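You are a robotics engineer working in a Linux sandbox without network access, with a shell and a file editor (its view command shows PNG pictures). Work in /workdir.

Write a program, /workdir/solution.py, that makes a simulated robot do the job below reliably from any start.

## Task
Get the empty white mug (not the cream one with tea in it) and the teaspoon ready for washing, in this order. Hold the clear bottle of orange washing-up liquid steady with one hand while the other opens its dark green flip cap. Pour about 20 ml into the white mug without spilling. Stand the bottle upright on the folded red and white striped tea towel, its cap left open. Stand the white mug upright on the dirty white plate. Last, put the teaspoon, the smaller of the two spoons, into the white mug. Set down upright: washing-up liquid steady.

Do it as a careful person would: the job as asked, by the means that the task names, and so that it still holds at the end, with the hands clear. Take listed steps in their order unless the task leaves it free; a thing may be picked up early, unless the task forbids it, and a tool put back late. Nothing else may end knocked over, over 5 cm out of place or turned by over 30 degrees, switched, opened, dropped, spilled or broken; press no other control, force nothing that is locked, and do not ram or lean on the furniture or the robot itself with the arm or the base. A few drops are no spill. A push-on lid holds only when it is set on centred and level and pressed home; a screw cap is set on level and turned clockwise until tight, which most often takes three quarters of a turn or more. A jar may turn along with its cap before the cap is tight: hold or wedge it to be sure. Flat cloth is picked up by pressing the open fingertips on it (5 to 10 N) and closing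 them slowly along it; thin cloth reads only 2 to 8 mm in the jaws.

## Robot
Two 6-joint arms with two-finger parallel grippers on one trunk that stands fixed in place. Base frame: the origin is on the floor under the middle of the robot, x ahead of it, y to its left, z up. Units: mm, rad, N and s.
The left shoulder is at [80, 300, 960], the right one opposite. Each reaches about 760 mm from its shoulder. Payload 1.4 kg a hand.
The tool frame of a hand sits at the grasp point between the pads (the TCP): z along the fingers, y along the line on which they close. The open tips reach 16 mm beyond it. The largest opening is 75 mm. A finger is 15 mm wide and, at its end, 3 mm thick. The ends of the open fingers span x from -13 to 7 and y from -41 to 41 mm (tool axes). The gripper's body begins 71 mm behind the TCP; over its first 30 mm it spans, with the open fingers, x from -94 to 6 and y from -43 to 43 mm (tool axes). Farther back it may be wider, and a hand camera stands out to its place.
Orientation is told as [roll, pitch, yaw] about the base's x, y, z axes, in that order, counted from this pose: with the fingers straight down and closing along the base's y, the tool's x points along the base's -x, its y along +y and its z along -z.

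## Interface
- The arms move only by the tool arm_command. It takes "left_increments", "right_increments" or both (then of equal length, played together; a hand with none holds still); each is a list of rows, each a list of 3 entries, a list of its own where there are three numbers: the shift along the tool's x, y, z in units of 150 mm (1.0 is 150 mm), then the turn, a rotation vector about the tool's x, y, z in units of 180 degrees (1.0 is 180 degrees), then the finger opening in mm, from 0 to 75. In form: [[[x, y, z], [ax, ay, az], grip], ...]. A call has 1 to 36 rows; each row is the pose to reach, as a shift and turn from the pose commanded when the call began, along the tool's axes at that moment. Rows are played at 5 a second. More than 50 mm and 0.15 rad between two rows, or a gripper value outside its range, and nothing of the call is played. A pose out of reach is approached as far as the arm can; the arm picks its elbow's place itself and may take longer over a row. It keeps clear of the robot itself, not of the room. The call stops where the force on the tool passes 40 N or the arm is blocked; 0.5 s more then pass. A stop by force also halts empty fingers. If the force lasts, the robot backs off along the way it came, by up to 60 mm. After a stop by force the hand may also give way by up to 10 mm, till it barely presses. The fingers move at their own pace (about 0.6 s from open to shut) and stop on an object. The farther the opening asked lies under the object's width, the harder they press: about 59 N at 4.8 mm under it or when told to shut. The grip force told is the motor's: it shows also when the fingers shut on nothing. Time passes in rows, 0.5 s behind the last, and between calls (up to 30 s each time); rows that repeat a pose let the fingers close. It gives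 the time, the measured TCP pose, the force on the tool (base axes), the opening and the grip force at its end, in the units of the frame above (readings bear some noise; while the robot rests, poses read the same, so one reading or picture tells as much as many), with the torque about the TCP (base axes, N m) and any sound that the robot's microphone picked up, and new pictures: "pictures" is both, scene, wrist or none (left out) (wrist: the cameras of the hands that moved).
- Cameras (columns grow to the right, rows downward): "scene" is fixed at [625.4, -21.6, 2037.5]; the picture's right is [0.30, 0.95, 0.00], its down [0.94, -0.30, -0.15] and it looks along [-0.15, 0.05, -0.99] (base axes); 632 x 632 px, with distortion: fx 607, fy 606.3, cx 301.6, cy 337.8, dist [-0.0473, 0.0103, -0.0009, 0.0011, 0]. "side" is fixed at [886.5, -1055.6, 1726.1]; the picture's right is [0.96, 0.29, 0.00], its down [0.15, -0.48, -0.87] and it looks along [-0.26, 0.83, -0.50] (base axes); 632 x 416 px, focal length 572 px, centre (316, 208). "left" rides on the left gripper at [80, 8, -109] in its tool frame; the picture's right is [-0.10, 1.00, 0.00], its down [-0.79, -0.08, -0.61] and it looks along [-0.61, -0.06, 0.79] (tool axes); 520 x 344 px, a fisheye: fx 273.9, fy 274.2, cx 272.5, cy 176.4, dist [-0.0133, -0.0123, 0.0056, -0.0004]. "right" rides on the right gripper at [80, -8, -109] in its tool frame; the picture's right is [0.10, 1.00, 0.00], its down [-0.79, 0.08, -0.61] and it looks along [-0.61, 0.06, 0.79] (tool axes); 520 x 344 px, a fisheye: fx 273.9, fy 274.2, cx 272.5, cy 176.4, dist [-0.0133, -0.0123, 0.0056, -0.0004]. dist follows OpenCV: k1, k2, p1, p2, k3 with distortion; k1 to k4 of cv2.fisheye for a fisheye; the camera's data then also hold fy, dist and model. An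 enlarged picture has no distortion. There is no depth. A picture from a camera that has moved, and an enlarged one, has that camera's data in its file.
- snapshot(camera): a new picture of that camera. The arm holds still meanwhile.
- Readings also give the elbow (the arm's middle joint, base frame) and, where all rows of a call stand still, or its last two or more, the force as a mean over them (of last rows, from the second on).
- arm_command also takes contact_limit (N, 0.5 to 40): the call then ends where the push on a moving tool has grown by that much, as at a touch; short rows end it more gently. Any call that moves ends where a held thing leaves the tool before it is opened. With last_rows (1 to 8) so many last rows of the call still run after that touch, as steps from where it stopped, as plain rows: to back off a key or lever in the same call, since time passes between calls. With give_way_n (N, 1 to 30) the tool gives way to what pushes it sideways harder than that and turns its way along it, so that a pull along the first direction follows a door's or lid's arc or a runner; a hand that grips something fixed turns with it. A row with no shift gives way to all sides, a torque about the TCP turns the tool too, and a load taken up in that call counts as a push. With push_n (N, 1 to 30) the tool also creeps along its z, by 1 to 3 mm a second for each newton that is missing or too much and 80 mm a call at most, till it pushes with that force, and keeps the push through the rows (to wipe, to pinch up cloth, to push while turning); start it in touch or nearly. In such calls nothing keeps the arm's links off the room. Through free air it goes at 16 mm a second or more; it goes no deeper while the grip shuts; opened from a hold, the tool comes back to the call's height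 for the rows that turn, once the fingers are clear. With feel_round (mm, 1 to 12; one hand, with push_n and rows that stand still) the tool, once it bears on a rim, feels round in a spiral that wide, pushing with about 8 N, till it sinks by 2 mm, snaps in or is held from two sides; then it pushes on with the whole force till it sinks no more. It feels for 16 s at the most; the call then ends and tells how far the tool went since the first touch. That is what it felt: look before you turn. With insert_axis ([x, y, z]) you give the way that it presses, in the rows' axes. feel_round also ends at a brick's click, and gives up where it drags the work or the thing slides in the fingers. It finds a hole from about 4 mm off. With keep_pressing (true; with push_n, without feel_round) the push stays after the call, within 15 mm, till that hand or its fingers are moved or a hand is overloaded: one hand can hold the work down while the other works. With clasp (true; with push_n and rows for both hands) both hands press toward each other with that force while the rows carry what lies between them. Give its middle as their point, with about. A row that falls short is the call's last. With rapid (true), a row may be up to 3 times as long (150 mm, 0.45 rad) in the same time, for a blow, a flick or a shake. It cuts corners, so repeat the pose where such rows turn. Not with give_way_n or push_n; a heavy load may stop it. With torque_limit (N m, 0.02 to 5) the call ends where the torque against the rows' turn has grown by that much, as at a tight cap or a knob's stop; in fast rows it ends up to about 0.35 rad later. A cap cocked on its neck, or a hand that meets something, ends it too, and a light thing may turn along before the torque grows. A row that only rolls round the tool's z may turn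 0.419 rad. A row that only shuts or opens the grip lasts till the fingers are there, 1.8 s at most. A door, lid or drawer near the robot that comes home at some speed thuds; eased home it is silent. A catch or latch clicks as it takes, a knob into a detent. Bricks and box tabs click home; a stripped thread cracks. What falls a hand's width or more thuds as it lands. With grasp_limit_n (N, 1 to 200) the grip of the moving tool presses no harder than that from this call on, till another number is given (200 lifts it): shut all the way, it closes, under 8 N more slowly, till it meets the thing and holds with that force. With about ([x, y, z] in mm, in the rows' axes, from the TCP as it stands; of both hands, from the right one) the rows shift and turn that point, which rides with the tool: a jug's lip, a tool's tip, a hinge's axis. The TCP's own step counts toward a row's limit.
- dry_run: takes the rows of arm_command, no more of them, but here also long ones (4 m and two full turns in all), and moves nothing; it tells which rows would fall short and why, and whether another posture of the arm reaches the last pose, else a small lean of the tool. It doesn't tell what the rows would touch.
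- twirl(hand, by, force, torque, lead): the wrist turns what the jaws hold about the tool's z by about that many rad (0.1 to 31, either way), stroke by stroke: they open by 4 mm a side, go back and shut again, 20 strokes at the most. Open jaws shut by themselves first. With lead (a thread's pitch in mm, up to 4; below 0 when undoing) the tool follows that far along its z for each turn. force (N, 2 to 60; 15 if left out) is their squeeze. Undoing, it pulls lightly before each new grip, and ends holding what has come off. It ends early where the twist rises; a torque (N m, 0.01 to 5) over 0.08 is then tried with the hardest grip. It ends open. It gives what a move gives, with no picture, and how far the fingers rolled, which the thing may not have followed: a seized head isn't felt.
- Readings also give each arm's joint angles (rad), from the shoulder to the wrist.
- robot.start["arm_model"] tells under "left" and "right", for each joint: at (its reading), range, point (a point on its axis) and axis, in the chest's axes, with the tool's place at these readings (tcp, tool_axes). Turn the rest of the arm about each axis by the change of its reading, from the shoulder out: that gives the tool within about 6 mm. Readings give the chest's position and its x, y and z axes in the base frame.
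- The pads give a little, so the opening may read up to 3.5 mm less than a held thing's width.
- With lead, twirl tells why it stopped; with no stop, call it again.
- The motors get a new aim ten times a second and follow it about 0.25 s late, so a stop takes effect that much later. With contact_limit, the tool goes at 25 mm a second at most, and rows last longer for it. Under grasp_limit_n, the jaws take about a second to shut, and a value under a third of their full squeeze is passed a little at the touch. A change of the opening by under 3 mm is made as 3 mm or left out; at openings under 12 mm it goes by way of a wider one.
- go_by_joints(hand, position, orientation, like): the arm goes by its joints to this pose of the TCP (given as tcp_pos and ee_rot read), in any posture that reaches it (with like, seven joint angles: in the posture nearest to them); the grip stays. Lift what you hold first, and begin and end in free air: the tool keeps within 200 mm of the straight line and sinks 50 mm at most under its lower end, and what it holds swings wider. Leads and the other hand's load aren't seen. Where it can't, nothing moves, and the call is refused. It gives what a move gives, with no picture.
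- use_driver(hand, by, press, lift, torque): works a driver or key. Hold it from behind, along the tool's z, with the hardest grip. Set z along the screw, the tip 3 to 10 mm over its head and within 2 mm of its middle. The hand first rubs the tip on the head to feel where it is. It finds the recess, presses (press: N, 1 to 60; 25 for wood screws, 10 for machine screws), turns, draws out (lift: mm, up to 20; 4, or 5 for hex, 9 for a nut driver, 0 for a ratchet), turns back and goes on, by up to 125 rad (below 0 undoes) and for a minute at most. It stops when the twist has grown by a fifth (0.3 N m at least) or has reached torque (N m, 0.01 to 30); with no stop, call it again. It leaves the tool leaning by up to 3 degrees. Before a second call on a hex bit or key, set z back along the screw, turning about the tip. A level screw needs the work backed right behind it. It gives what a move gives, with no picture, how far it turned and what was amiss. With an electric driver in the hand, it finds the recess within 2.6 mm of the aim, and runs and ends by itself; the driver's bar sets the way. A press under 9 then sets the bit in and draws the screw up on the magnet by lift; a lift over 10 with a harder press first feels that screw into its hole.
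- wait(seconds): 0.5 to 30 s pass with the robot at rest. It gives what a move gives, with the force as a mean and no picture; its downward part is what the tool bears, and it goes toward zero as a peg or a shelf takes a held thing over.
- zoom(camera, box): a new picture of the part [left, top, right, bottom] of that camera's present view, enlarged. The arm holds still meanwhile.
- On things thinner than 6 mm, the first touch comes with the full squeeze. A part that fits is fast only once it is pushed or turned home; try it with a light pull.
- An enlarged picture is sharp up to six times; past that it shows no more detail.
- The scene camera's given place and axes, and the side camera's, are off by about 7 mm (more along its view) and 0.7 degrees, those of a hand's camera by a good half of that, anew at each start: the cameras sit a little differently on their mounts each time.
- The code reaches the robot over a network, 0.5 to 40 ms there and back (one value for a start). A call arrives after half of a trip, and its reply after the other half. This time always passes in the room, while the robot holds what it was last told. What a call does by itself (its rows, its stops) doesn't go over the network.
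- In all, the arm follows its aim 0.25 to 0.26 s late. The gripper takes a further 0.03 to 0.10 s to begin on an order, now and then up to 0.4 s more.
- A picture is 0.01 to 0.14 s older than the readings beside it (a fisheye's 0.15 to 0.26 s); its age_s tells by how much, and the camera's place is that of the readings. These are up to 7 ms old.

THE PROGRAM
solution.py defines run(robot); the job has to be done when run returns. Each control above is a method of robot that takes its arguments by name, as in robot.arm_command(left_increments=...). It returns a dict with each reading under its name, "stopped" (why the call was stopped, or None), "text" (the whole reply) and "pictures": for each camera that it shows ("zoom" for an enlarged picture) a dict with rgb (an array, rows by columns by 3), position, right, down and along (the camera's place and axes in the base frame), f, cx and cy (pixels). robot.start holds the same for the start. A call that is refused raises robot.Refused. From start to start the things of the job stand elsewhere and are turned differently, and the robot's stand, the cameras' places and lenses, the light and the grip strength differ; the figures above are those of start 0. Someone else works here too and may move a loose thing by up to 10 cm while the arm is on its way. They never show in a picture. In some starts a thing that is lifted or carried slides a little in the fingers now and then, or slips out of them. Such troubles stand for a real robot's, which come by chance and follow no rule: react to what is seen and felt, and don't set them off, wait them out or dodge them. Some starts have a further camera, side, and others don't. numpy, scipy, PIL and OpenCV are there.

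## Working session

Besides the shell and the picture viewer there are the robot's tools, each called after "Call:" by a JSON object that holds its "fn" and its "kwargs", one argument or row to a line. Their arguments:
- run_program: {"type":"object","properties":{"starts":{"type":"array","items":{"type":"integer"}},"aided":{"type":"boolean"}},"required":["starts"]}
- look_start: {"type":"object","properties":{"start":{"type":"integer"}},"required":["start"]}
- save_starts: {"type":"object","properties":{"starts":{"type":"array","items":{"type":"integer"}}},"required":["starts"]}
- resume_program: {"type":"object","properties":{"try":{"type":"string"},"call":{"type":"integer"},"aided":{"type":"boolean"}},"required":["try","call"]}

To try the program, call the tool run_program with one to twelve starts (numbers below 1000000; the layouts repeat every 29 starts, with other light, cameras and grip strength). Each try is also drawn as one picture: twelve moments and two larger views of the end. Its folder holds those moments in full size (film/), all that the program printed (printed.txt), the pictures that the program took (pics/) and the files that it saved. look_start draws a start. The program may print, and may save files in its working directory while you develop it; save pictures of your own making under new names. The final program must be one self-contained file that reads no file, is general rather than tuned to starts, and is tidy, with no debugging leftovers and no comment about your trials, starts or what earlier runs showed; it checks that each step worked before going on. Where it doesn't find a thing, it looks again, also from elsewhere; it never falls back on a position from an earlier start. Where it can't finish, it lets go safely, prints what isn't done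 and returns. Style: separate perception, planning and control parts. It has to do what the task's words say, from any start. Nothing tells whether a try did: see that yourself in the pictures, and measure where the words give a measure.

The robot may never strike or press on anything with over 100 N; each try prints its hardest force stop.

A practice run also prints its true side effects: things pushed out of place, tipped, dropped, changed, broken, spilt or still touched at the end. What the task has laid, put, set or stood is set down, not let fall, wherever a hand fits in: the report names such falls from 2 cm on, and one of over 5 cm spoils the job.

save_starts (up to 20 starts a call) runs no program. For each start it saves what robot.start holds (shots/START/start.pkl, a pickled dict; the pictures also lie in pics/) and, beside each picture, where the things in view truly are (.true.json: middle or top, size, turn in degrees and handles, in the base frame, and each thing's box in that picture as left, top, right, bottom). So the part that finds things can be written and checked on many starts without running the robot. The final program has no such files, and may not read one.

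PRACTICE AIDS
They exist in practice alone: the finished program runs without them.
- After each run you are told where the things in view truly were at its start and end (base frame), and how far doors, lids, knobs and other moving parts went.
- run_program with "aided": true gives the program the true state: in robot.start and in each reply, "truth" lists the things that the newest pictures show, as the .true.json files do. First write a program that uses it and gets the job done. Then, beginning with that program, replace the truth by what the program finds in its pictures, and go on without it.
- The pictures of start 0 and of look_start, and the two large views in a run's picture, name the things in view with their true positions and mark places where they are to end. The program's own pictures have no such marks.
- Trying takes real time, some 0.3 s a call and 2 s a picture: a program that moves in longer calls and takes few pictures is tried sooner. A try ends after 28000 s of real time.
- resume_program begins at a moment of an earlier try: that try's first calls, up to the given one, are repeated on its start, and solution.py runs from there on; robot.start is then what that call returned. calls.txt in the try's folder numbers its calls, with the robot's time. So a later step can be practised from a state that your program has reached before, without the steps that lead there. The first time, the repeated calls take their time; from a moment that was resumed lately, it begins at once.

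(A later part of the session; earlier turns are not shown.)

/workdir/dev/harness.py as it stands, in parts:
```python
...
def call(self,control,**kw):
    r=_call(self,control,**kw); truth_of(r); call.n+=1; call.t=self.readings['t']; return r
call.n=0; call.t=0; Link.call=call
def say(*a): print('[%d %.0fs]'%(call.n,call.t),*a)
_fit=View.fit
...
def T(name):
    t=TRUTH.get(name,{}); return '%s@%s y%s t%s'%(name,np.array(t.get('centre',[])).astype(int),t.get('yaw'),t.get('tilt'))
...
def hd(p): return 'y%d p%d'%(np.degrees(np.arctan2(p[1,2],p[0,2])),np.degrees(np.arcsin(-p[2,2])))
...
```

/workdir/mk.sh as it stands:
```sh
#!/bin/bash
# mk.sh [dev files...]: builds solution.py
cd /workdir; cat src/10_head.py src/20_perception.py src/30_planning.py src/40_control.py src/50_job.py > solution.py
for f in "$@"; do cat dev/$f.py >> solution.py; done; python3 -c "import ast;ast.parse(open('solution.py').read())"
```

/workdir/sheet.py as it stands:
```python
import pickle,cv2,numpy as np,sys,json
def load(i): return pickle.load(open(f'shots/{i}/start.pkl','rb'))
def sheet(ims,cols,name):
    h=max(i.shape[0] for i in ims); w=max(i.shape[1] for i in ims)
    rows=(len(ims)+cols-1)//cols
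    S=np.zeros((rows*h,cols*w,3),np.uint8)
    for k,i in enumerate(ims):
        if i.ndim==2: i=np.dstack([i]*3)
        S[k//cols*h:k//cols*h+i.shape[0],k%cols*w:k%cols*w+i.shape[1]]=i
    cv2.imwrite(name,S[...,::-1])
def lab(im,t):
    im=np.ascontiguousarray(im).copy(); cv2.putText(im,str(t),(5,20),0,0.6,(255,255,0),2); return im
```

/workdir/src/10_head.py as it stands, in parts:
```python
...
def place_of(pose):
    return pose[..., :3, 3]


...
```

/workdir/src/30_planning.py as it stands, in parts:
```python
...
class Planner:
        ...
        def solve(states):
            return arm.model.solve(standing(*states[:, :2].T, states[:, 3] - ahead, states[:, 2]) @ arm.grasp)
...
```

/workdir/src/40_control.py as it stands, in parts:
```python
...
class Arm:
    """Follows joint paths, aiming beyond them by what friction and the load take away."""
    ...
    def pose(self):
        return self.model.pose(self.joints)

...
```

```bash
cd /workdir && head -30 runs/030_start7/printed.txt | cut -c1-200; sed -n 105,124p runs/030_start7/calls.txt | cut -c1-260; echo; head -24 runs/030_start13/printed.txt | cut -c1-200
```

```text
[5 9s] note plate (539,-22,899,0) 0.78  
[5 9s] note towel (784,112,900,70) 0.91  
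[6 9s] note bottle (479,169,900,-60) 0.64 lid 0 [ 470  174 1007] y-61.0 t0
[7 9s] note mug (449,300,899,105) 0.90  [437 323 947] y106.0 t0
[8 9s] tint 0.03 n123
[9 9s] note spoon (512,-279,899,-2) 0.65  [ 497 -281  907] y-3.0 t0
[31 47s] gripped right bottle NECK y88 p0 gap 32.8 miss [ 2.5 -0.8  0.4]
[36 54s] lifted bottle w 2.5 z 931.0 gap 32.2
[45 66s] set bottle (496,184,900,-125) miss [ 1.5  4.9 -2.6]
[50 74s] note bottle (496,192,899,-124) 0.59 lid 0 [ 488  196 1007] y-126.0 t0
[67 96s] gripped right bottle  y54 p0 gap 45.5 miss [-2.7  0.5  0.9]
[68 98s] TROUBLE the right arm stopped: stopped in row 5 (right hand): the arm was blocked; the commanded pose is now the measured one
Looking again, as the right arm stopped: stopped in row 5 (right hand): the arm was blocked; the commanded pose is now the measured one.
[77 108s] set bottle (490,196,900,-126) miss [2.5 3.  0.4]
[82 116s] note bottle (489,198,900,-125) 0.59 lid 0 [ 480  203 1007] y-127.0 t0
[109 151s] gripped right bottle  y53 p0 gap 45.5 miss [ 1.2  0.6 -0.9]
[114 161s] lifted bottle w 0.9 z 979.0 gap 33.0
[117 168s] TROUBLE the right arm stopped: stopped in row 7 (right hand): the arm was blocked; the commanded pose is now the measured one
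Looking again, as the right arm stopped: stopped in row 7 (right hand): the arm was blocked; the commanded pose is now the measured one.
[120 175s] TROUBLE the right arm stopped: stopped in row 7 (right hand): the arm was blocked; the commanded pose is now the measured one
Looking again, as the right arm stopped: stopped in row 7 (right hand): the arm was blocked; the commanded pose is now the measured one.
[123 181s] TROUBLE the right arm stopped: stopped in row 7 (right hand): the arm was blocked; the commanded pose is now the measured one
Looking again, as the right arm stopped: stopped in row 7 (right hand): the arm was blocked; the commanded pose is now the measured one.
[126 188s] TROUBLE the right arm stopped: stopped in row 7 (right hand): the arm was blocked; the commanded pose is now the measured one
Looking again, as the right arm stopped: stopped in row 7 (right hand): the arm was blocked; the commanded pose is now the measured one.
[129 194s] TROUBLE the right arm stopped: stopped in row 7 (right hand): the arm was blocked; the commanded pose is now the measured one
Looking again, as the right arm stopped: stopped in row 7 (right hand): the arm was blocked; the commanded pose is now the measured one.
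[132 201s] TROUBLE the right arm stopped: stopped in row 7 (right hand): the arm was blocked; the commanded pose is now the measured one
Looking again, as the right arm stopped: stopped in row 7 (right hand): the arm was blocked; the commanded pose is now the measured one.
[136 209s] TROUBLE the right arm stopped: stopped in row 7 (right hand): the arm was blocked; the commanded pose is now the measured one
105 147.2 s arm_command
106 148.2 s wait
107 148.2 s snapshot
108 149.4 s arm_command
109 150.7 s arm_command
110 153.0 s arm_command
111 155.1 s arm_command
112 157.0 s arm_command
113 158.9 s arm_command
114 160.8 s arm_command
115 163.7 s arm_command
116 165.8 s arm_command
117 168.2 s arm_command
118 170.8 s arm_command
119 172.7 s arm_command
120 175.2 s arm_command
121 176.9 s arm_command
122 178.9 s arm_command
123 181.3 s arm_command
124 183.6 s arm_command

[5 9s] note plate (539,-119,899,0) 0.72  
[5 9s] note towel (752,4,900,75) 0.93  
[6 9s] note bottle (483,157,900,69) 0.58 lid 0 [ 472  160 1007] y71.0 t0
[7 9s] note mug (608,282,900,-167) 0.93  [577 282 947] y-168.0 t0
[8 9s] tint 0.09 n54
[9 9s] note spoon (540,-389,899,86) 0.74  [ 533 -391  907] y87.0 t0
[31 50s] gripped right bottle NECK y9 p0 gap 32.0 miss [-1.9  1.1  0.3]
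[34 54s] lifted bottle w 3.3 z 930.0 gap 32.0
[42 66s] set bottle (496,172,900,140) miss [0.7 3.1 2.2]
[47 73s] note bottle (494,167,900,139) 0.59 lid 0 [ 482  170 1007] y142.0 t0
[64 94s] gripped left bottle  y-39 p0 gap 45.5 miss [ 2.1 -0.1  0.4]
[67 98s] lifted bottle w 3.2 z 934.0 gap 45.5
[76 109s] set bottle (484,94,900,115) miss [ 1.2 -1.5 -3.8]
[89 124s] shut 29.0
[96 142s] note bottle (481,97,900,-67) 0.59 lid 85 [ 472   99 1007] y117.0 t1
[96 142s] TROUBLE the left hand cannot reach along its way
Looking again, as the left hand cannot reach along its way.
[107 160s] set bottle (502,70,900,-172) miss [ 1.2  1.2 -1.1]
[113 166s] note bottle (509,81,899,-175) 0.48 lid 145 [ 498   82 1007] y-173.0 t0
[137 198s] gripped left bottle  y6 p0 gap 45.5 miss [-0.5  0.2  1.1]
[140 202s] lifted bottle w 3.1 z 936.0 gap 45.5
[142 205s] confirm mug 69 0.77/0.77
[144 208s] watch 0.43 [ 0.8 -1.1 -2.1] [3.7 0.3 0.8]
[149 219s] tint 1.42 n54
```

View /workdir/runs/030_start7/film.png

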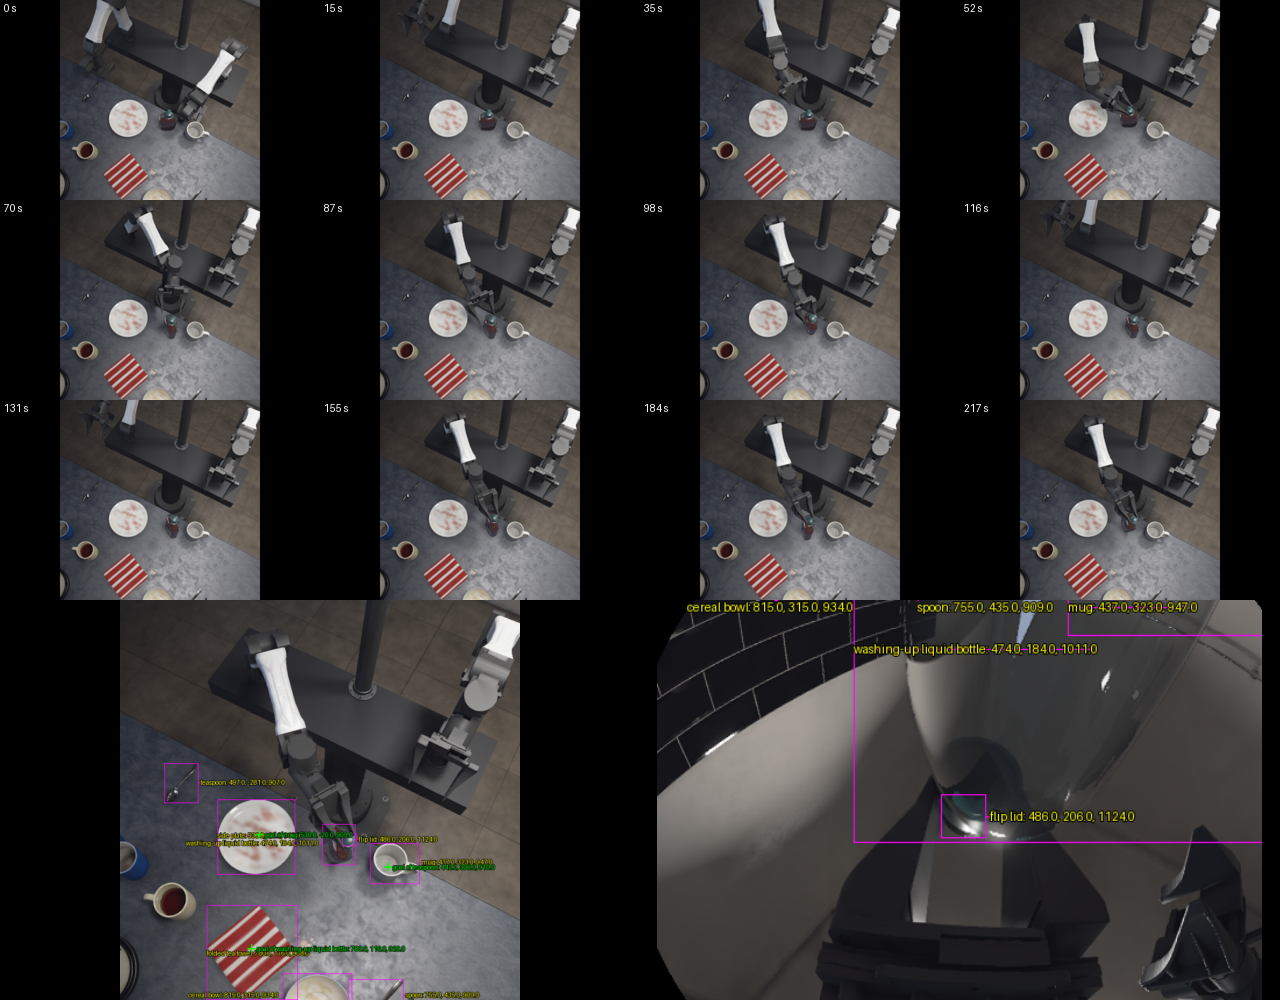

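```bash
cd /workdir && python3 - <<'E'
p='dev/harness.py'; s=open(p).read()
s=s.replace('''def say(*a)''','''TR=open('trace.txt','w')
_send=Arm._send
def send(self,moves,**o):
    aim=self.nominal.pose(self.aim)@moves[-1]; aj=self.nominal.solve(aim)[0]; import sys; f=sys._getframe(1); names=[]
    while f and len(names)<7: names.append(f.f_code.co_name); f=f.f_back
    try: _send(self,moves,**o)
    finally:
        R=self.link.readings; p=self.nominal.pose(self.joints)
        print(call.n,'%.1f'%call.t,self.side[0],len(moves),'<'.join(n for n in names if n not in('new','play','follow','trace','lift_','sv')),'at',place_of(p),hd(p),'lag',place_of(aim-p),np.degrees(aj-self.joints),'q',np.degrees(self.joints).astype(int),'w %.1f'%self.weight,'b',np.degrees(self.bias),'F',np.array(R[self.side+'_force']),'gap',self.gap,R['stopped'] or '',T(self.held) if self.held else '',file=TR,flush=True)
Arm._send=send
def say(*a)''')
open(p,'w').write(s)
E
./mk.sh harness
```

```text
(no output)
```

Call:
{"fn": "run_program", "kwargs": {
  "starts": [7],
  "aided": true
}}

```text
start 7: the program ran to its end; ended at 337 s after 244 calls; force stops 0; side effects: none; picture: runs/031_start7/film.png
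truly, at the start (base frame, mm): washing-up liquid bottle middle [470.0, 174.0, 1007.0], turned -61.0 degrees; flip lid middle [469.0, 173.0, 1118.0], turned to -0.0 degrees (shut 0.0, open 150.0); mug middle [437.0, 323.0, 947.0], turned 106.0 degrees; folded tea towel middle [780.0, 116.0, 908.0], turned 69.0 degrees; side plate middle [530.0, -20.0, 910.0], turned -90.0 degrees; teaspoon middle [497.0, -281.0, 907.0], turned -3.0 degrees; cutlery drawer middle [609.0, 250.0, 754.0], slid to 0.0 (shut 0.0, open 400.0); tumbler middle [600.0, -470.0, 946.0], turned -90.0 degrees; food cupboard door middle [424.0, -251.0, 503.0], turned to 0.0 degrees (shut 0.0, open 100.0); utensil drawer middle [608.0, 250.0, 600.0], slid to 0.0 (shut 0.0, open 400.0); mug middle [740.0, -270.0, 947.0], turned -125.0 degrees
truly, at the end (base frame, mm): washing-up liquid bottle middle [778.0, 115.0, 1023.0], turned 167.0 degrees; flip lid middle [771.0, 88.0, 1135.0], turned to 150.0 degrees (shut 0.0, open 150.0); mug middle [532.0, -9.0, 954.0], turned 103.0 degrees; folded tea towel middle [782.0, 115.0, 908.0], turned 68.0 degrees; side plate middle [530.0, -20.0, 910.0], turned -90.0 degrees; teaspoon middle [516.0, -19.0, 977.0], turned -5.0 degrees; tumbler middle [600.0, -470.0, 946.0], turned -90.0 degrees
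truly, parts that move: flip lid turns from 0 (shut) to 150 (open) degrees: -0 at the start, -0 to 150 on the way, 150 at the end; cutlery drawer slides from 0 (shut) to 400 (open) mm: 0 at the start, 0 to 0 on the way, 0 at the end; food cupboard door turns from 0 (shut) to 100 (open) degrees: 0 at the start, 0 to 0 on the way, 0 at the end; utensil drawer slides from 0 (shut) to 400 (open) mm: 0 at the start, 0 to 0 on the way, 0 at the end; kettle lid turns from 0 (shut) to 82 (open) degrees: -0 at the start, -0 to -0 on the way, -0 at the end; kettle switch turns from 0 (shut) to 14 (open) degrees: 0 at the start, 0 to 0 on the way, 0 at the end
[5 9s] note plate (539,-22,899,0) 0.78  
[5 9s] note towel (784,112,900,70) 0.91  
[6 9s] note bottle (479,169,899,-60) 0.64 lid 0 [ 470  174 1007] y-61.0 t0
[7 9s] note mug (449,300,900,105) 0.90  [437 323 947] y106.0 t0
[8 9s] tint 0.03 n123
[9 9s] note spoon (512,-279,900,-2) 0.65  [ 497 -281  907] y-3.0 t0
[30 48s] gripped right bottle NECK y88 p0 gap 32.1 miss [-1.4 -1.7  2. ]
[32 51s] lifted bottle w 2.8 z 936.0 gap 32.0
[43 66s] set bottle (472,172,900,-129) miss [4.4 3.4 0.9]
[48 74s] note bottle (472,178,900,-127) 0.61 lid 0 [ 463  183 1007] y-130.0 t0
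[67 97s] gripped right bottle  y52 p0 gap 45.5 miss [-0.3 -0.3  0.1]
[71 103s] lifted bottle w 2.9 z 930.0 gap 45.5
[78 113s] set bottle (520,148,900,-85) miss [ 3.2  0.1 -3.2]
[92 127s] shut 28.8
[99 146s] note bottle (516,150,900,-88) 0.48 lid 145 [ 509  155 1007] y-87.0 t1
[100 149s] lifted bottle w 3.3 z 932.0 gap 45.5
[109 162s] set bottle (532,154,900,-167) miss [ 2.6  0.4 -3.3]
[114 171s] note bottle (534,158,899,-170) 0.61 lid 145 [ 525  161 1007] y-170.0 t0
[129 186s] gripped left bottle  y10 p0 gap 45.5 miss [ 1.1 -0.1 -0.6]
[132 191s] lifted bottle w 2.9 z 934.0 gap 45.5
[134 192s] confirm mug 96 0.79/0.79
[136 196s] watch 0.45 [-2.7 -0.  -1.3] [-0.7  1.3  0.2]
[140 206s] tint 1.37 n123
[142 209s] confirm towel 48 0.58/0.59
[148 216s] set bottle (784,112,916,164) miss [ 7.1 -0.7  7.8]
[152 224s] note towel (788,112,900,70) 0.83  
[153 224s] note bottle (784,116,916,167) 0.64 lid 145 [ 778  115 1023] y167.0 t0
[168 241s] gripped left mug  y-45 p39 gap 7.6 miss [-0.7  1.   0.7]
[170 244s] lifted mug w 2.3 z 936.0 gap 7.0
[172 248s] confirm plate 71 0.85/0.86
[177 253s] set mug (539,-22,906,104) miss [ 2.5 -2.6  8. ]
[183 261s] note mug (546,-28,905,104) 0.82  [439 321 980] y105.0 t4
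[184 261s] tint 1.15 n95
[193 271s] TROUBLE the right hand does not see the spoon where it was
[193 271s] sight right spoon 0.23 [  7.8 -16.2   5.3] [-1.6 -1.3  0.2] sd [4.8 4.4 3.5] chi 4
Looking again, as the right hand does not see the spoon where it was.
[200 277s] mouth change 0.000
[203 277s] note spoon (564,-299,900,-6) 0.50  [ 551 -301  907] y-3.0 t18
[212 297s] mouth change 0.000
[229 315s] gripped right spoon  y-7 p52 gap 6.2 miss [-2.3 -0.   5. ]
[230 317s] lifted spoon w 0.0 z 929.0 gap 6.2
[236 325s] confirm mug 63 0.76/0.76
[244 336s] mouth change 0.121
[244 336s] cpu 45
```

```bash
cd /workdir && cat > solution.py <<'E'
def run(robot):
    print(robot.start['text'][:1500])
    r=robot.snapshot(camera='right'); r=robot.snapshot(camera='scene')
    print([t for t in r['truth'] if 'bottle' in t['name']])
    print(robot.wait(seconds=1)['text'][:900])
E
grep -n "bottle" runs/031_start7/trace.txt | cut -c1-330 | head -30
```

```text
16:31 49.8 r 5 glide<lift<lift<carry at [ 459.2  178.2 1169.9] y88 p-2 lag [-9.1 -4.6 44.9] [ 0.2 -2.5 -1.  -3.6 -0.1  0.4] q [ 38  35  61 -11  40   0] w 3.3 b [ 0.1  0.3 -0.4  0.2  0.  -0. ] F [10.1  7.5 -0.5] gap 32.0  bottle@[ 467  174 1051] y-62.0 t1
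17:32 51.1 r 4 glide<settle<lift<lift at [ 460.3  176.8 1157. ] y88 p-2 lag [-3.  -2.6 33.7] [-0.1 -1.3 -1.4 -3.1 -0.3  0.2] q [ 38  35  63 -13  39   0] w 3.1 b [ 0.   0.5  0.5 -0.4 -0.2  0. ] F [ 3.2  2.7 -1.4] gap 32.0  bottle@[ 465  174 1040] y-61.0 t1
18:33 55.1 r 17 carry<set_down<hold<open_cap at [ 448.1  176.  1158.8] y20 p-1 lag [-1.4  0.3 35.9] [ 0.2 -0.5 -2.3 -3.5  0.5  0. ] q [ 60  29  73 -15 130   0] w 2.8 b [ 0.1  0.5  0.2 -0.  -0.1 -0.1] F [-2.8 -6.1 -5. ] gap 32.0  bottle@[ 461  174 1041] y-129.0 t1
19:34 56.2 r 3 glide<settle<set_down at [ 449.6  177.7 1161.1] y20 p-2 lag [-1.8  0.2 35.4] [ 0.2 -0.7 -1.6 -4.4  0.2  0.3] q [ 60  30  72 -15 130   0] w 2.9 b [ 0.   1.   0.1 -0.3  0.   0.2] F [-2.  -5.7 -6.5] gap 32.0  bottle@[ 462  179 1042] y-130.0 t1
20:35 57.3 r 3 glide<settle<set_down at [ 448.7  179.3 1159.1] y20 p-2 lag [-0.9  0.5 25.8] [ 0.  -0.7 -0.6 -4.1 -0.3 -0.3] q [ 61  30  72 -15 130   0] w 2.8 b [ 0.   1.1  0.4 -0.5 -0.   0. ] F [ 1.2 -1.  -2. ] gap 32.0  bottle@[ 462  179 1040] y-130.0 t1
21:36 58.4 r 3 glide<settle<set_down at [ 451.2  176.7 1148.2] y20 p-1 lag [ 1.3 -0.7 29.3] [-0.2 -0.6 -1.3 -3.5 -0.1  0.1] q [ 60  30  73 -15 130   0] w 2.7 b [-0.1  1.1  0.6 -0.5 -0.   0.1] F [-1.2 -0.3 -3.2] gap 31.9  bottle@[ 461  176 1030] y-129.0 t1
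22:37 59.5 r 3 glide<settle<set_down at [ 449.   179.1 1156.4] y20 p-2 lag [-0.3 -0.9 36.9] [ 0.  -0.7 -1.8 -4.4  0.2  0.2] q [ 61  30  72 -15 130   0] w 2.9 b [-0.   1.2  0.3 -0.6  0.1  0.2] F [ 2.8  2.  -1.7] gap 31.9  bottle@[ 462  179 1038] y-130.0 t1
23:38 60.9 r 4 glide<touch_down<set_down at [ 452.6  177.6 1139.3] y20 p-2 lag [ 0.7 -0.8 27.1] [-0.2 -0.9 -0.2 -4.7 -0.5 -0.1] q [ 60  30  76 -19 130   0] w 2.8 b [-0.1  1.2  0.4 -0.6 -0.   0.1] F [ 0.2 -0.7 -2.2] gap 31.9  bottle@[ 463  179 1021] y-130.0 t1
24:39 62.0 r 3 touch_down<set_down<hold at [ 449.6  179.7 1133.6] y20 p-1 lag [-2.1 -2.4 38.3] [ 0.  -1.7 -0.4 -5.  -0.2 -0.1] q [ 60  30  77 -20 130   0] w 2.8 b [-0.1  1.2  0.4 -0.6 -0.   0.1] F [ 2.1  4.3 -1.5] gap 31.9  bottle@[ 461  180 1014] y-130.0 t1
25:40 63.1 r 3 touch_down<set_down<hold at [ 450.5  178.8 1128.9] y20 p-2 lag [-0.2 -0.3 27.2] [ 0.  -0.7 -0.5 -4.4  0.2 -0. ] q [ 60  30  78 -21 130   0] w 2.8 b [-0.1  1.2  0.4 -0.6 -0.   0.1] F [ 0.5  0.3 -0.2] gap 31.9  bottle@[ 463  179 1011] y-130.0 t1
26:41 64.2 r 3 touch_down<set_down<hold at [ 449.9  180.5 1125.9] y20 p-2 lag [-0.3  0.5 25.5] [ 0.  -0.6 -0.4 -4.3  0.   0.3] q [ 60  30  79 -23 130   0] w 2.8 b [-0.1  1.2  0.4 -0.6 -0.   0.1] F [0.  1.  0.4] gap 31.9  bottle@[ 462  181 1007] y-129.0 t1
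27:42 65.3 r 3 touch_down<set_down<hold at [ 450.6  178.7 1125.2] y20 p-2 lag [ 0.   0.1 20.9] [ 0.  -0.5 -0.3 -3.9  0.2  0.1] q [ 60  30  79 -24 130   0] w 2.8 b [-0.1  1.2  0.4 -0.6 -0.   0.1] F [ 1.7  2.2 -0.6] gap 31.9  bottle@[ 463  180 1007] y-130.0 t1
28:43 66.1 r 1 glide<touch_down<set_down at [ 451.   179.1 1122.8] y20 p-3 lag [  1.    2.9 -19.1] [ 0.1  1.5  0.6 -0.3  0.3  0.1] q [ 60  31  80 -25 130  -1] w 0.0 b [-0.1  1.2  0.4 -0.6 -0.   0.1] F [-2.4 -4.2  2. ] gap 31.9  bottle@[ 463  180 1007] y-130.0 t1
42:68 99.2 r 6 glide<lift<lift<carry at [ 447.3  182.1 1103.4] y51 p-4 lag [-2.4 -2.7 57.7] [ 0.1 -2.1 -1.8 -4.8  0.3  0.2] q [ 51  25  94 -34  89   0] w 3.3 b [ 0.1 -0.2 -0.3  0.2  0.1 -0.1] F [ 1.1  0.4 -4.4] gap 45.5  bottle@[ 460  183 1058] y-130.0 t1
43:69 100.7 r 5 glide<settle<lift<lift at [ 450.3  180.9 1098.5] y51 p-4 lag [ 0.3 -0.6 35.4] [-0.1 -0.8 -0.6 -5.2 -0.3  0.1] q [ 50  25  94 -35  89   0] w 3.1 b [-0.   0.4  0.2 -0.4  0.  -0.1] F [-1.   0.1 -1.3] gap 45.5  bottle@[ 461  185 1055] y-130.0 t2
44:70 102.0 r 4 glide<settle<lift<lift at [ 447.8  183.4 1087.1] y51 p-3 lag [-0.4  1.  35.1] [ 0.1 -0.8 -0.7 -4.8 -0.2 -0.3] q [ 51  26  95 -35  89   0] w 2.8 b [ 0.   0.8  0.6 -0.5  0.  -0.2] F [-2.6 -4.6 -1.6] gap 45.5  bottle@[ 460  184 1044] y-129.0 t0
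45:71 103.2 r 3 glide<settle<lift<lift at [ 450.   181.8 1079.2] y51 p-2 lag [ 1.9 -0.6 34.2] [-0.2 -0.9 -0.6 -4.6  0.1  0.1] q [ 50  26  95 -34  89   0] w 2.7 b [-0.1  0.9  0.6 -0.5  0.1 -0.1] F [-1.4 -1.3 -2.5] gap 45.5  bottle@[ 459  184 1036] y-129.0 t1
46:72 105.9 r 11 carry<set_down<open_cap<run at [ 503.5  156.  1080.9] y93 p-1 lag [ 2.  -1.1 24.5] [-0.2 -0.6 -1.7 -2.3 -0.3 -0.1] q [ 32  46  63 -22  29   0] w 2.9 b [-0.   1.   0.8 -0.8  0.2 -0.2] F [-13.4  -7.7  -6.2] gap 45.5  bottle@[ 509  155 1043] y-87.0 t1
47:73 107.4 r 4 glide<touch_down<set_down at [ 504.   155.7 1062.5] y93 p-1 lag [ 1.2 -0.3 18.2] [-0.1 -0.6 -0.4 -3.4 -0.2  0. ] q [ 32  47  65 -26  28   0] w 2.7 b [ 0.   1.1  0.5 -0.6  0.1  0. ] F [ 1.1  1.5 -0.7] gap 45.5  bottle@[ 508  155 1026] y-87.0 t1
48:74 108.5 r 3 touch_down<set_down<open_cap at [ 502.   157.8 1055.4] y93 p-1 lag [ 0.2  1.2 20.3] [ 0.1 -0.6 -0.5 -3.8 -0.2 -0. ] q [ 32  47  66 -26  28   0] w 2.7 b [ 0.   1.1  0.5 -0.6  0.1  0. ] F [ 4.   2.7 -0.9] gap 45.5  bottle@[ 508  155 1017] y-87.0 t1
49:75 109.7 r 3 touch_down<set_down<open_cap at [ 504.7  156.2 1050.3] y93 p-1 lag [ 0.8 -0.6 20.4] [-0.1 -0.9 -0.1 -3.5 -0.1  0.3] q [ 32  48  66 -27  28   0] w 2.7 b [ 0.   1.1  0.5 -0.6  0.1  0. ] F [-2.1  0.2 -0.9] gap 45.5  bottle@[ 509  156 1014] y-87.0 t1
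50:76 110.8 r 3 touch_down<set_down<open_cap at [ 503.6  157.5 1045.5] y93 p-1 lag [ 0.8  1.8 20.4] [ 0.1 -0.6 -0.9 -2.7  0.1 -0.2] q [ 32  48  68 -29  29   0] w 2.7 b [ 0.   1.1  0.5 -0.6  0.1  0. ] F [1.  1.6 0.3] gap 45.5  bottle@[ 510  156 1008] y-87.0 t1
51:77 111.9 r 3 touch_down<set_down<open_cap at [ 504.5  155.6 1045.2] y93 p-1 lag [ 1.8  0.1 15.5] [-0.1 -0.3 -0.5 -2.9 -0.2  0.1] q [ 32  48  68 -30  28   0] w 2.7 b [ 0.   1.1  0.5 -0.6  0.1  0. ] F [2.6 1.3 0.2] gap 45.5  bottle@[ 509  155 1007] y-87.0 t0
52:78 112.9 r 1 glide<touch_down<set_down at [ 503.8  154.8 1042.8] y94 p-1 lag [  3.   -0.4 -19.6] [-0.1  1.5  0.6  0.1  0.3 -0.8] q [ 32  48  69 -31  28   0] w 0.0 b [ 0.   1.1  0.5 -0.6  0.1  0. ] F [-5.2 -2.2  1.8] gap 45.5  bottle@[ 508  155 1007] y-86.0 t1
67:100 148.8 r 6 glide<lift<lift<carry at [ 501.2  159.8 1078.4] y90 p-1 lag [-3.7 -0.4 46.5] [ 0.2 -2.6 -1.5 -3.   0.4  0.1] q [ 33  44  66 -24  32   0] w 3.3 b [ 0.   1.1  0.5 -0.6  0.1  0. ] F [-1.8 -1.9 -5.4] gap 45.5  bottle@[ 508  157 1039] y-90.0 t1
68:101 153.4 r 20 carry<set_down<hold<pour at [ 505.5  159.3 1089.6] y11 p-2 lag [-0.   2.4 31.8] [ 0.2 -0.4 -1.9 -3.6  0.3 -0. ] q [ 56  39  74 -27 135   0] w 3.3 b [-0.   0.9  0.7 -0.5  0.1  0.2] F [-3.7 -7.5 -4.8] gap 45.5  bottle@[ 523  159 1049] y-170.0 t1
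69:102 154.5 r 3 glide<settle<set_down at [ 505.5  162.1 1081.9] y11 p-1 lag [ 0.7  2.1 32.5] [ 0.  -0.6 -1.6 -3.8 -0.1 -0.2] q [ 56  39  74 -26 134   0] w 3.0 b [-0.   1.3  0.6 -0.6  0.  -0.1] F [-3.2 -5.8 -3.6] gap 45.5  bottle@[ 524  160 1042] y-170.0 t0
70:103 155.2 r 1 glide<settle<set_down at [ 508.1  160.  1081.9] y11 p-2 lag [ 2.5 -2.  27.6] [-0.2 -0.7 -0.7 -4.4  0.5  0.1] q [ 56  40  74 -27 135   0] w 3.1 b [-0.1  1.4  0.7 -0.8  0.1  0. ] F [-1.2 -2.5 -1.1] gap 45.5  bottle@[ 524  161 1042] y-170.0 t0
71:104 156.5 r 4 glide<touch_down<set_down at [ 507.7  161.  1062.3] y10 p-1 lag [-0.8  1.1 26.8] [ 0.2 -0.9 -0.2 -4.7  0.1 -0.4] q [ 56  41  76 -30 135   0] w 2.9 b [-0.   1.4  0.7 -0.7  0.1 -0.1] F [-0.3 -0.2 -1.9] gap 45.5  bottle@[ 525  160 1022] y-170.0 t0
72:105 157.7 r 3 touch_down<set_down<hold at [ 506.7  162.9 1058.1] y11 p-1 lag [-0.1  1.2 26. ] [ 0.  -0.8 -0.1 -4.7 -0.2 -0.2] q [ 56  41  76 -31 135   0] w 2.9 b [-0.   1.4  0.7 -0.7  0.1 -0.1] F [-0.9 -1.8 -0.6] gap 45.5  bottle@[ 525  161 1018] y-170.0 t0
```

Call:
{"fn": "resume_program", "kwargs": {
  "try": "030_start7",
  "call": 68,
  "aided": true
}}

```text
start 7: the program ran to its end; ended at 100 s after 3 calls; force stops 0; side effects: washing up liquid is still touched; washing up liquid does not stay where it was left; picture: runs/032_start7/film.png
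truly, at the start (base frame, mm): washing-up liquid bottle middle [470.0, 174.0, 1007.0], turned -61.0 degrees; flip lid middle [469.0, 173.0, 1118.0], turned to -0.0 degrees (shut 0.0, open 150.0); mug middle [437.0, 323.0, 947.0], turned 106.0 degrees; folded tea towel middle [780.0, 116.0, 908.0], turned 69.0 degrees; side plate middle [530.0, -20.0, 910.0], turned -90.0 degrees; teaspoon middle [497.0, -281.0, 907.0], turned -3.0 degrees; cutlery drawer middle [609.0, 250.0, 754.0], slid to 0.0 (shut 0.0, open 400.0); tumbler middle [600.0, -470.0, 946.0], turned -90.0 degrees; food cupboard door middle [424.0, -251.0, 503.0], turned to 0.0 degrees (shut 0.0, open 100.0); utensil drawer middle [608.0, 250.0, 600.0], slid to 0.0 (shut 0.0, open 400.0); mug middle [740.0, -270.0, 947.0], turned -125.0 degrees
truly, at the end (base frame, mm): washing-up liquid bottle middle [480.0, 192.0, 1029.0], turned -125.0 degrees; flip lid middle [485.0, 199.0, 1140.0], turned to -0.0 degrees (shut 0.0, open 150.0); mug middle [437.0, 323.0, 947.0], turned 106.0 degrees; folded tea towel middle [780.0, 116.0, 908.0], turned 69.0 degrees; side plate middle [530.0, -20.0, 910.0], turned -90.0 degrees; teaspoon middle [497.0, -281.0, 907.0], turned -3.0 degrees; cutlery drawer middle [609.0, 250.0, 754.0], slid to 0.0 (shut 0.0, open 400.0); cereal bowl middle [815.0, 315.0, 934.0], turned -90.0 degrees; spoon middle [755.0, 435.0, 909.0], turned -16.0 degrees; mug middle [780.0, -110.0, 947.0], turned -70.0 degrees
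truly, parts that move: flip lid turns from 0 (shut) to 150 (open) degrees: -0 at the start, -0 to 0.3 on the way, -0 at the end; cutlery drawer slides from 0 (shut) to 400 (open) mm: 0 at the start, 0 to 0 on the way, 0 at the end; food cupboard door turns from 0 (shut) to 100 (open) degrees: 0 at the start, 0 to 0 on the way, 0 at the end; utensil drawer slides from 0 (shut) to 400 (open) mm: 0 at the start, 0 to 0 on the way, 0 at the end
t: 98.0
left_tcp_pos: [322.3, 300.9, 1176.4]
left_ee_rot: [-0.012, -1.195, 0.019]
left_force: [-0.4, 0.7, -0.6]
left_wrist_torque: [0.0, -0.01, 0.01]
left_opening: 75.0
left_gripper_force: 0.1
left_joint angles: [-0.003, -0.709, 0.0, 1.908, 0.747, 1.574, 0.005]
left_elbow: [-91.7, 299.9, 1161.0]
right_tcp_pos: [472.1, 193.1, 1075.4]
right_ee_rot: [-0.099, -1.564, 1.045]
right_force: [1.3, 0.7, -0.3]
right_wrist_torque: [0.05, -0.03, 0.0]
right_opening: 45.5
right_gripper_force: 50.9
right_joint angles: [0.85, 0.555, 0.0, 1.51, -0.487, 1.475, -0.002]
right_elbow: [165.0, -180.2, 1184.1]
right joints allow a turn about the tool's z of: [1.92, -1.92]
chest position: [-0.1, 0.1, 960.1]
chest axes: [[1.0, 0.0, 0.0], [0.0, 1.0, 0.0], [0.0, 0.0, 1.0]]
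stops so far: 1
stopped in row 5 (right hand): the arm was blocked; the commanded pose is now the measured one
[{'name': 'washing-up liquid bottle', 'centre': [480.0, 192.0, 1030.0], 'size': [82.0, 46.0, 214.0], 'yaw': -125.0, 'tilt': 4, 'foot_top_z': [920.0, 1140.0]}]
t: 99.6
left_tcp_pos: [322.3, 300.8, 1176.4]
left_ee_rot: [-0.012, -1.195, 0.019]
left_force: [0.0, -0.3, 0.3]
left_mean force: [0.1, -0.06, -0.05]
left_wrist_torque: [0.01, -0.03, 0.0]
left_opening: 75.0
left_gripper_force: 0.0
left_joint angles: [-0.003, -0.709, 0.0, 1.908, 0.747, 1.574, 0.005]
left_elbow: [-91.7, 299.9, 1161.0]
right_tcp_pos: [472.1, 193.1, 1075.0]
right_ee_rot: [-0.068, -1.564, 1.014]
right_force: [0.1, 0.5, -1.6]
right_mean force: [0.53, 0.65, -1.14]
right_wrist_torque: [0.01, 0.0, 0.03]
right_opening: 45.5
right_gripper_force: 50.3
right_joint angles: [0.85, 0.555, 0.0, 1.51, -0.487, 1.475, -0.002]
right_elbow: [165.0, -180.2, 1184.1]
chest position: [-0.1, 0.1, 960.1]
chest axes: [[1.0, 0.0, -0.0001], [0.0, 1.0, 0.0], [0.0001, 0.0, 1.0]]
stops so far: 1
```

Call:
{"fn": "resume_program", "kwargs": {
  "try": "030_start7",
  "call": 110,
  "aided": true
}}

```text
start 7: the program ran to its end; ended at 154 s after 3 calls; force stops 0; side effects: washing up liquid is still touched; picture: runs/033_start7/film.png
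truly, at the start (base frame, mm): washing-up liquid bottle middle [470.0, 174.0, 1007.0], turned -61.0 degrees; flip lid middle [469.0, 173.0, 1118.0], turned to -0.0 degrees (shut 0.0, open 150.0); mug middle [437.0, 323.0, 947.0], turned 106.0 degrees; folded tea towel middle [780.0, 116.0, 908.0], turned 69.0 degrees; side plate middle [530.0, -20.0, 910.0], turned -90.0 degrees; teaspoon middle [497.0, -281.0, 907.0], turned -3.0 degrees; cutlery drawer middle [609.0, 250.0, 754.0], slid to 0.0 (shut 0.0, open 400.0); tumbler middle [600.0, -470.0, 946.0], turned -90.0 degrees; food cupboard door middle [424.0, -251.0, 503.0], turned to 0.0 degrees (shut 0.0, open 100.0); utensil drawer middle [608.0, 250.0, 600.0], slid to 0.0 (shut 0.0, open 400.0); mug middle [740.0, -270.0, 947.0], turned -125.0 degrees
truly, at the end (base frame, mm): washing-up liquid bottle middle [480.0, 205.0, 1056.0], turned -127.0 degrees; flip lid middle [475.0, 204.0, 1167.0], turned to -0.0 degrees (shut 0.0, open 150.0); mug middle [437.0, 323.0, 947.0], turned 106.0 degrees; folded tea towel middle [780.0, 116.0, 908.0], turned 69.0 degrees; side plate middle [530.0, -20.0, 910.0], turned -90.0 degrees; teaspoon middle [497.0, -281.0, 907.0], turned -3.0 degrees; cereal bowl middle [815.0, 315.0, 934.0], turned -90.0 degrees; spoon middle [755.0, 435.0, 909.0], turned -16.0 degrees; mug middle [780.0, -110.0, 947.0], turned -70.0 degrees
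truly, parts that move: flip lid turns from 0 (shut) to 150 (open) degrees: -0 at the start, -0 to -0 on the way, -0 at the end; cutlery drawer slides from 0 (shut) to 400 (open) mm: 0 at the start, 0 to 0 on the way, 0 at the end; food cupboard door turns from 0 (shut) to 100 (open) degrees: 0 at the start, 0 to 0 on the way, 0 at the end; utensil drawer slides from 0 (shut) to 400 (open) mm: 0 at the start, 0 to 0 on the way, 0 at the end; kettle switch turns from 0 (shut) to 14 (open) degrees: 0 at the start, 0 to 0 on the way, 0 at the end
t: 152.5
left_tcp_pos: [321.6, 301.9, 1176.4]
left_ee_rot: [-0.007, -1.192, 0.014]
left_force: [0.0, 0.5, 0.6]
left_wrist_torque: [-0.01, 0.06, 0.03]
left_opening: 75.0
left_gripper_force: 0.1
left_joint angles: [-0.009, -0.707, 0.0, 1.904, 0.754, 1.569, 0.002]
left_elbow: [-91.7, 298.9, 1161.0]
right_tcp_pos: [465.4, 202.1, 1098.4]
right_ee_rot: [-2.909, -1.492, -2.433]
right_force: [1.1, 0.1, -6.9]
right_wrist_torque: [0.11, -0.02, -0.05]
right_opening: 45.5
right_gripper_force: 50.9
right_joint angles: [0.876, 0.55, 0.0, 1.506, -0.562, 1.504, -0.014]
right_elbow: [161.0, -179.2, 1185.1]
right joints allow a turn about the tool's z of: [1.92, -1.92]
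chest position: [0.0, 0.1, 960.1]
chest axes: [[1.0, 0.0, -0.0001], [0.0, 1.0, 0.0], [0.0001, 0.0, 1.0]]
stops so far: 1
[{'name': 'washing-up liquid bottle', 'centre': [480.0, 205.0, 1056.0], 'size': [82.0, 46.0, 214.0], 'yaw': -127.0, 'tilt': 2, 'foot_top_z': [948.0, 1164.0]}]
t: 154.1
left_tcp_pos: [321.6, 301.9, 1176.3]
left_ee_rot: [-0.007, -1.192, 0.014]
left_force: [0.3, -0.6, 1.5]
left_mean force: [0.46, -0.36, 1.14]
left_wrist_torque: [0.0, 0.03, 0.02]
left_opening: 75.0
left_gripper_force: 0.0
left_joint angles: [-0.009, -0.707, 0.0, 1.904, 0.754, 1.569, 0.002]
left_elbow: [-91.7, 298.9, 1161.0]
right_tcp_pos: [465.3, 202.3, 1098.2]
right_ee_rot: [-2.911, -1.492, -2.431]
right_force: [-0.2, -0.5, -6.4]
right_mean force: [0.18, -0.41, -5.95]
right_wrist_torque: [0.03, 0.03, -0.01]
right_opening: 45.5
right_gripper_force: 50.3
right_joint angles: [0.876, 0.55, 0.0, 1.506, -0.562, 1.504, -0.012]
right_elbow: [161.0, -179.2, 1185.1]
chest position: [-0.1, 0.1, 960.1]
chest axes: [[1.0, 0.0, -0.0001], [0.0, 1.0, 0.0], [0.0001, 0.0, 1.0]]
stops so far: 1
```

```bash
cd /workdir && export PYTHONPATH=$PYTHONPATH:. && python3 dev/show.py spoon 030_start13 030_start2 030_start3 031
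```

```text
(no output)
```

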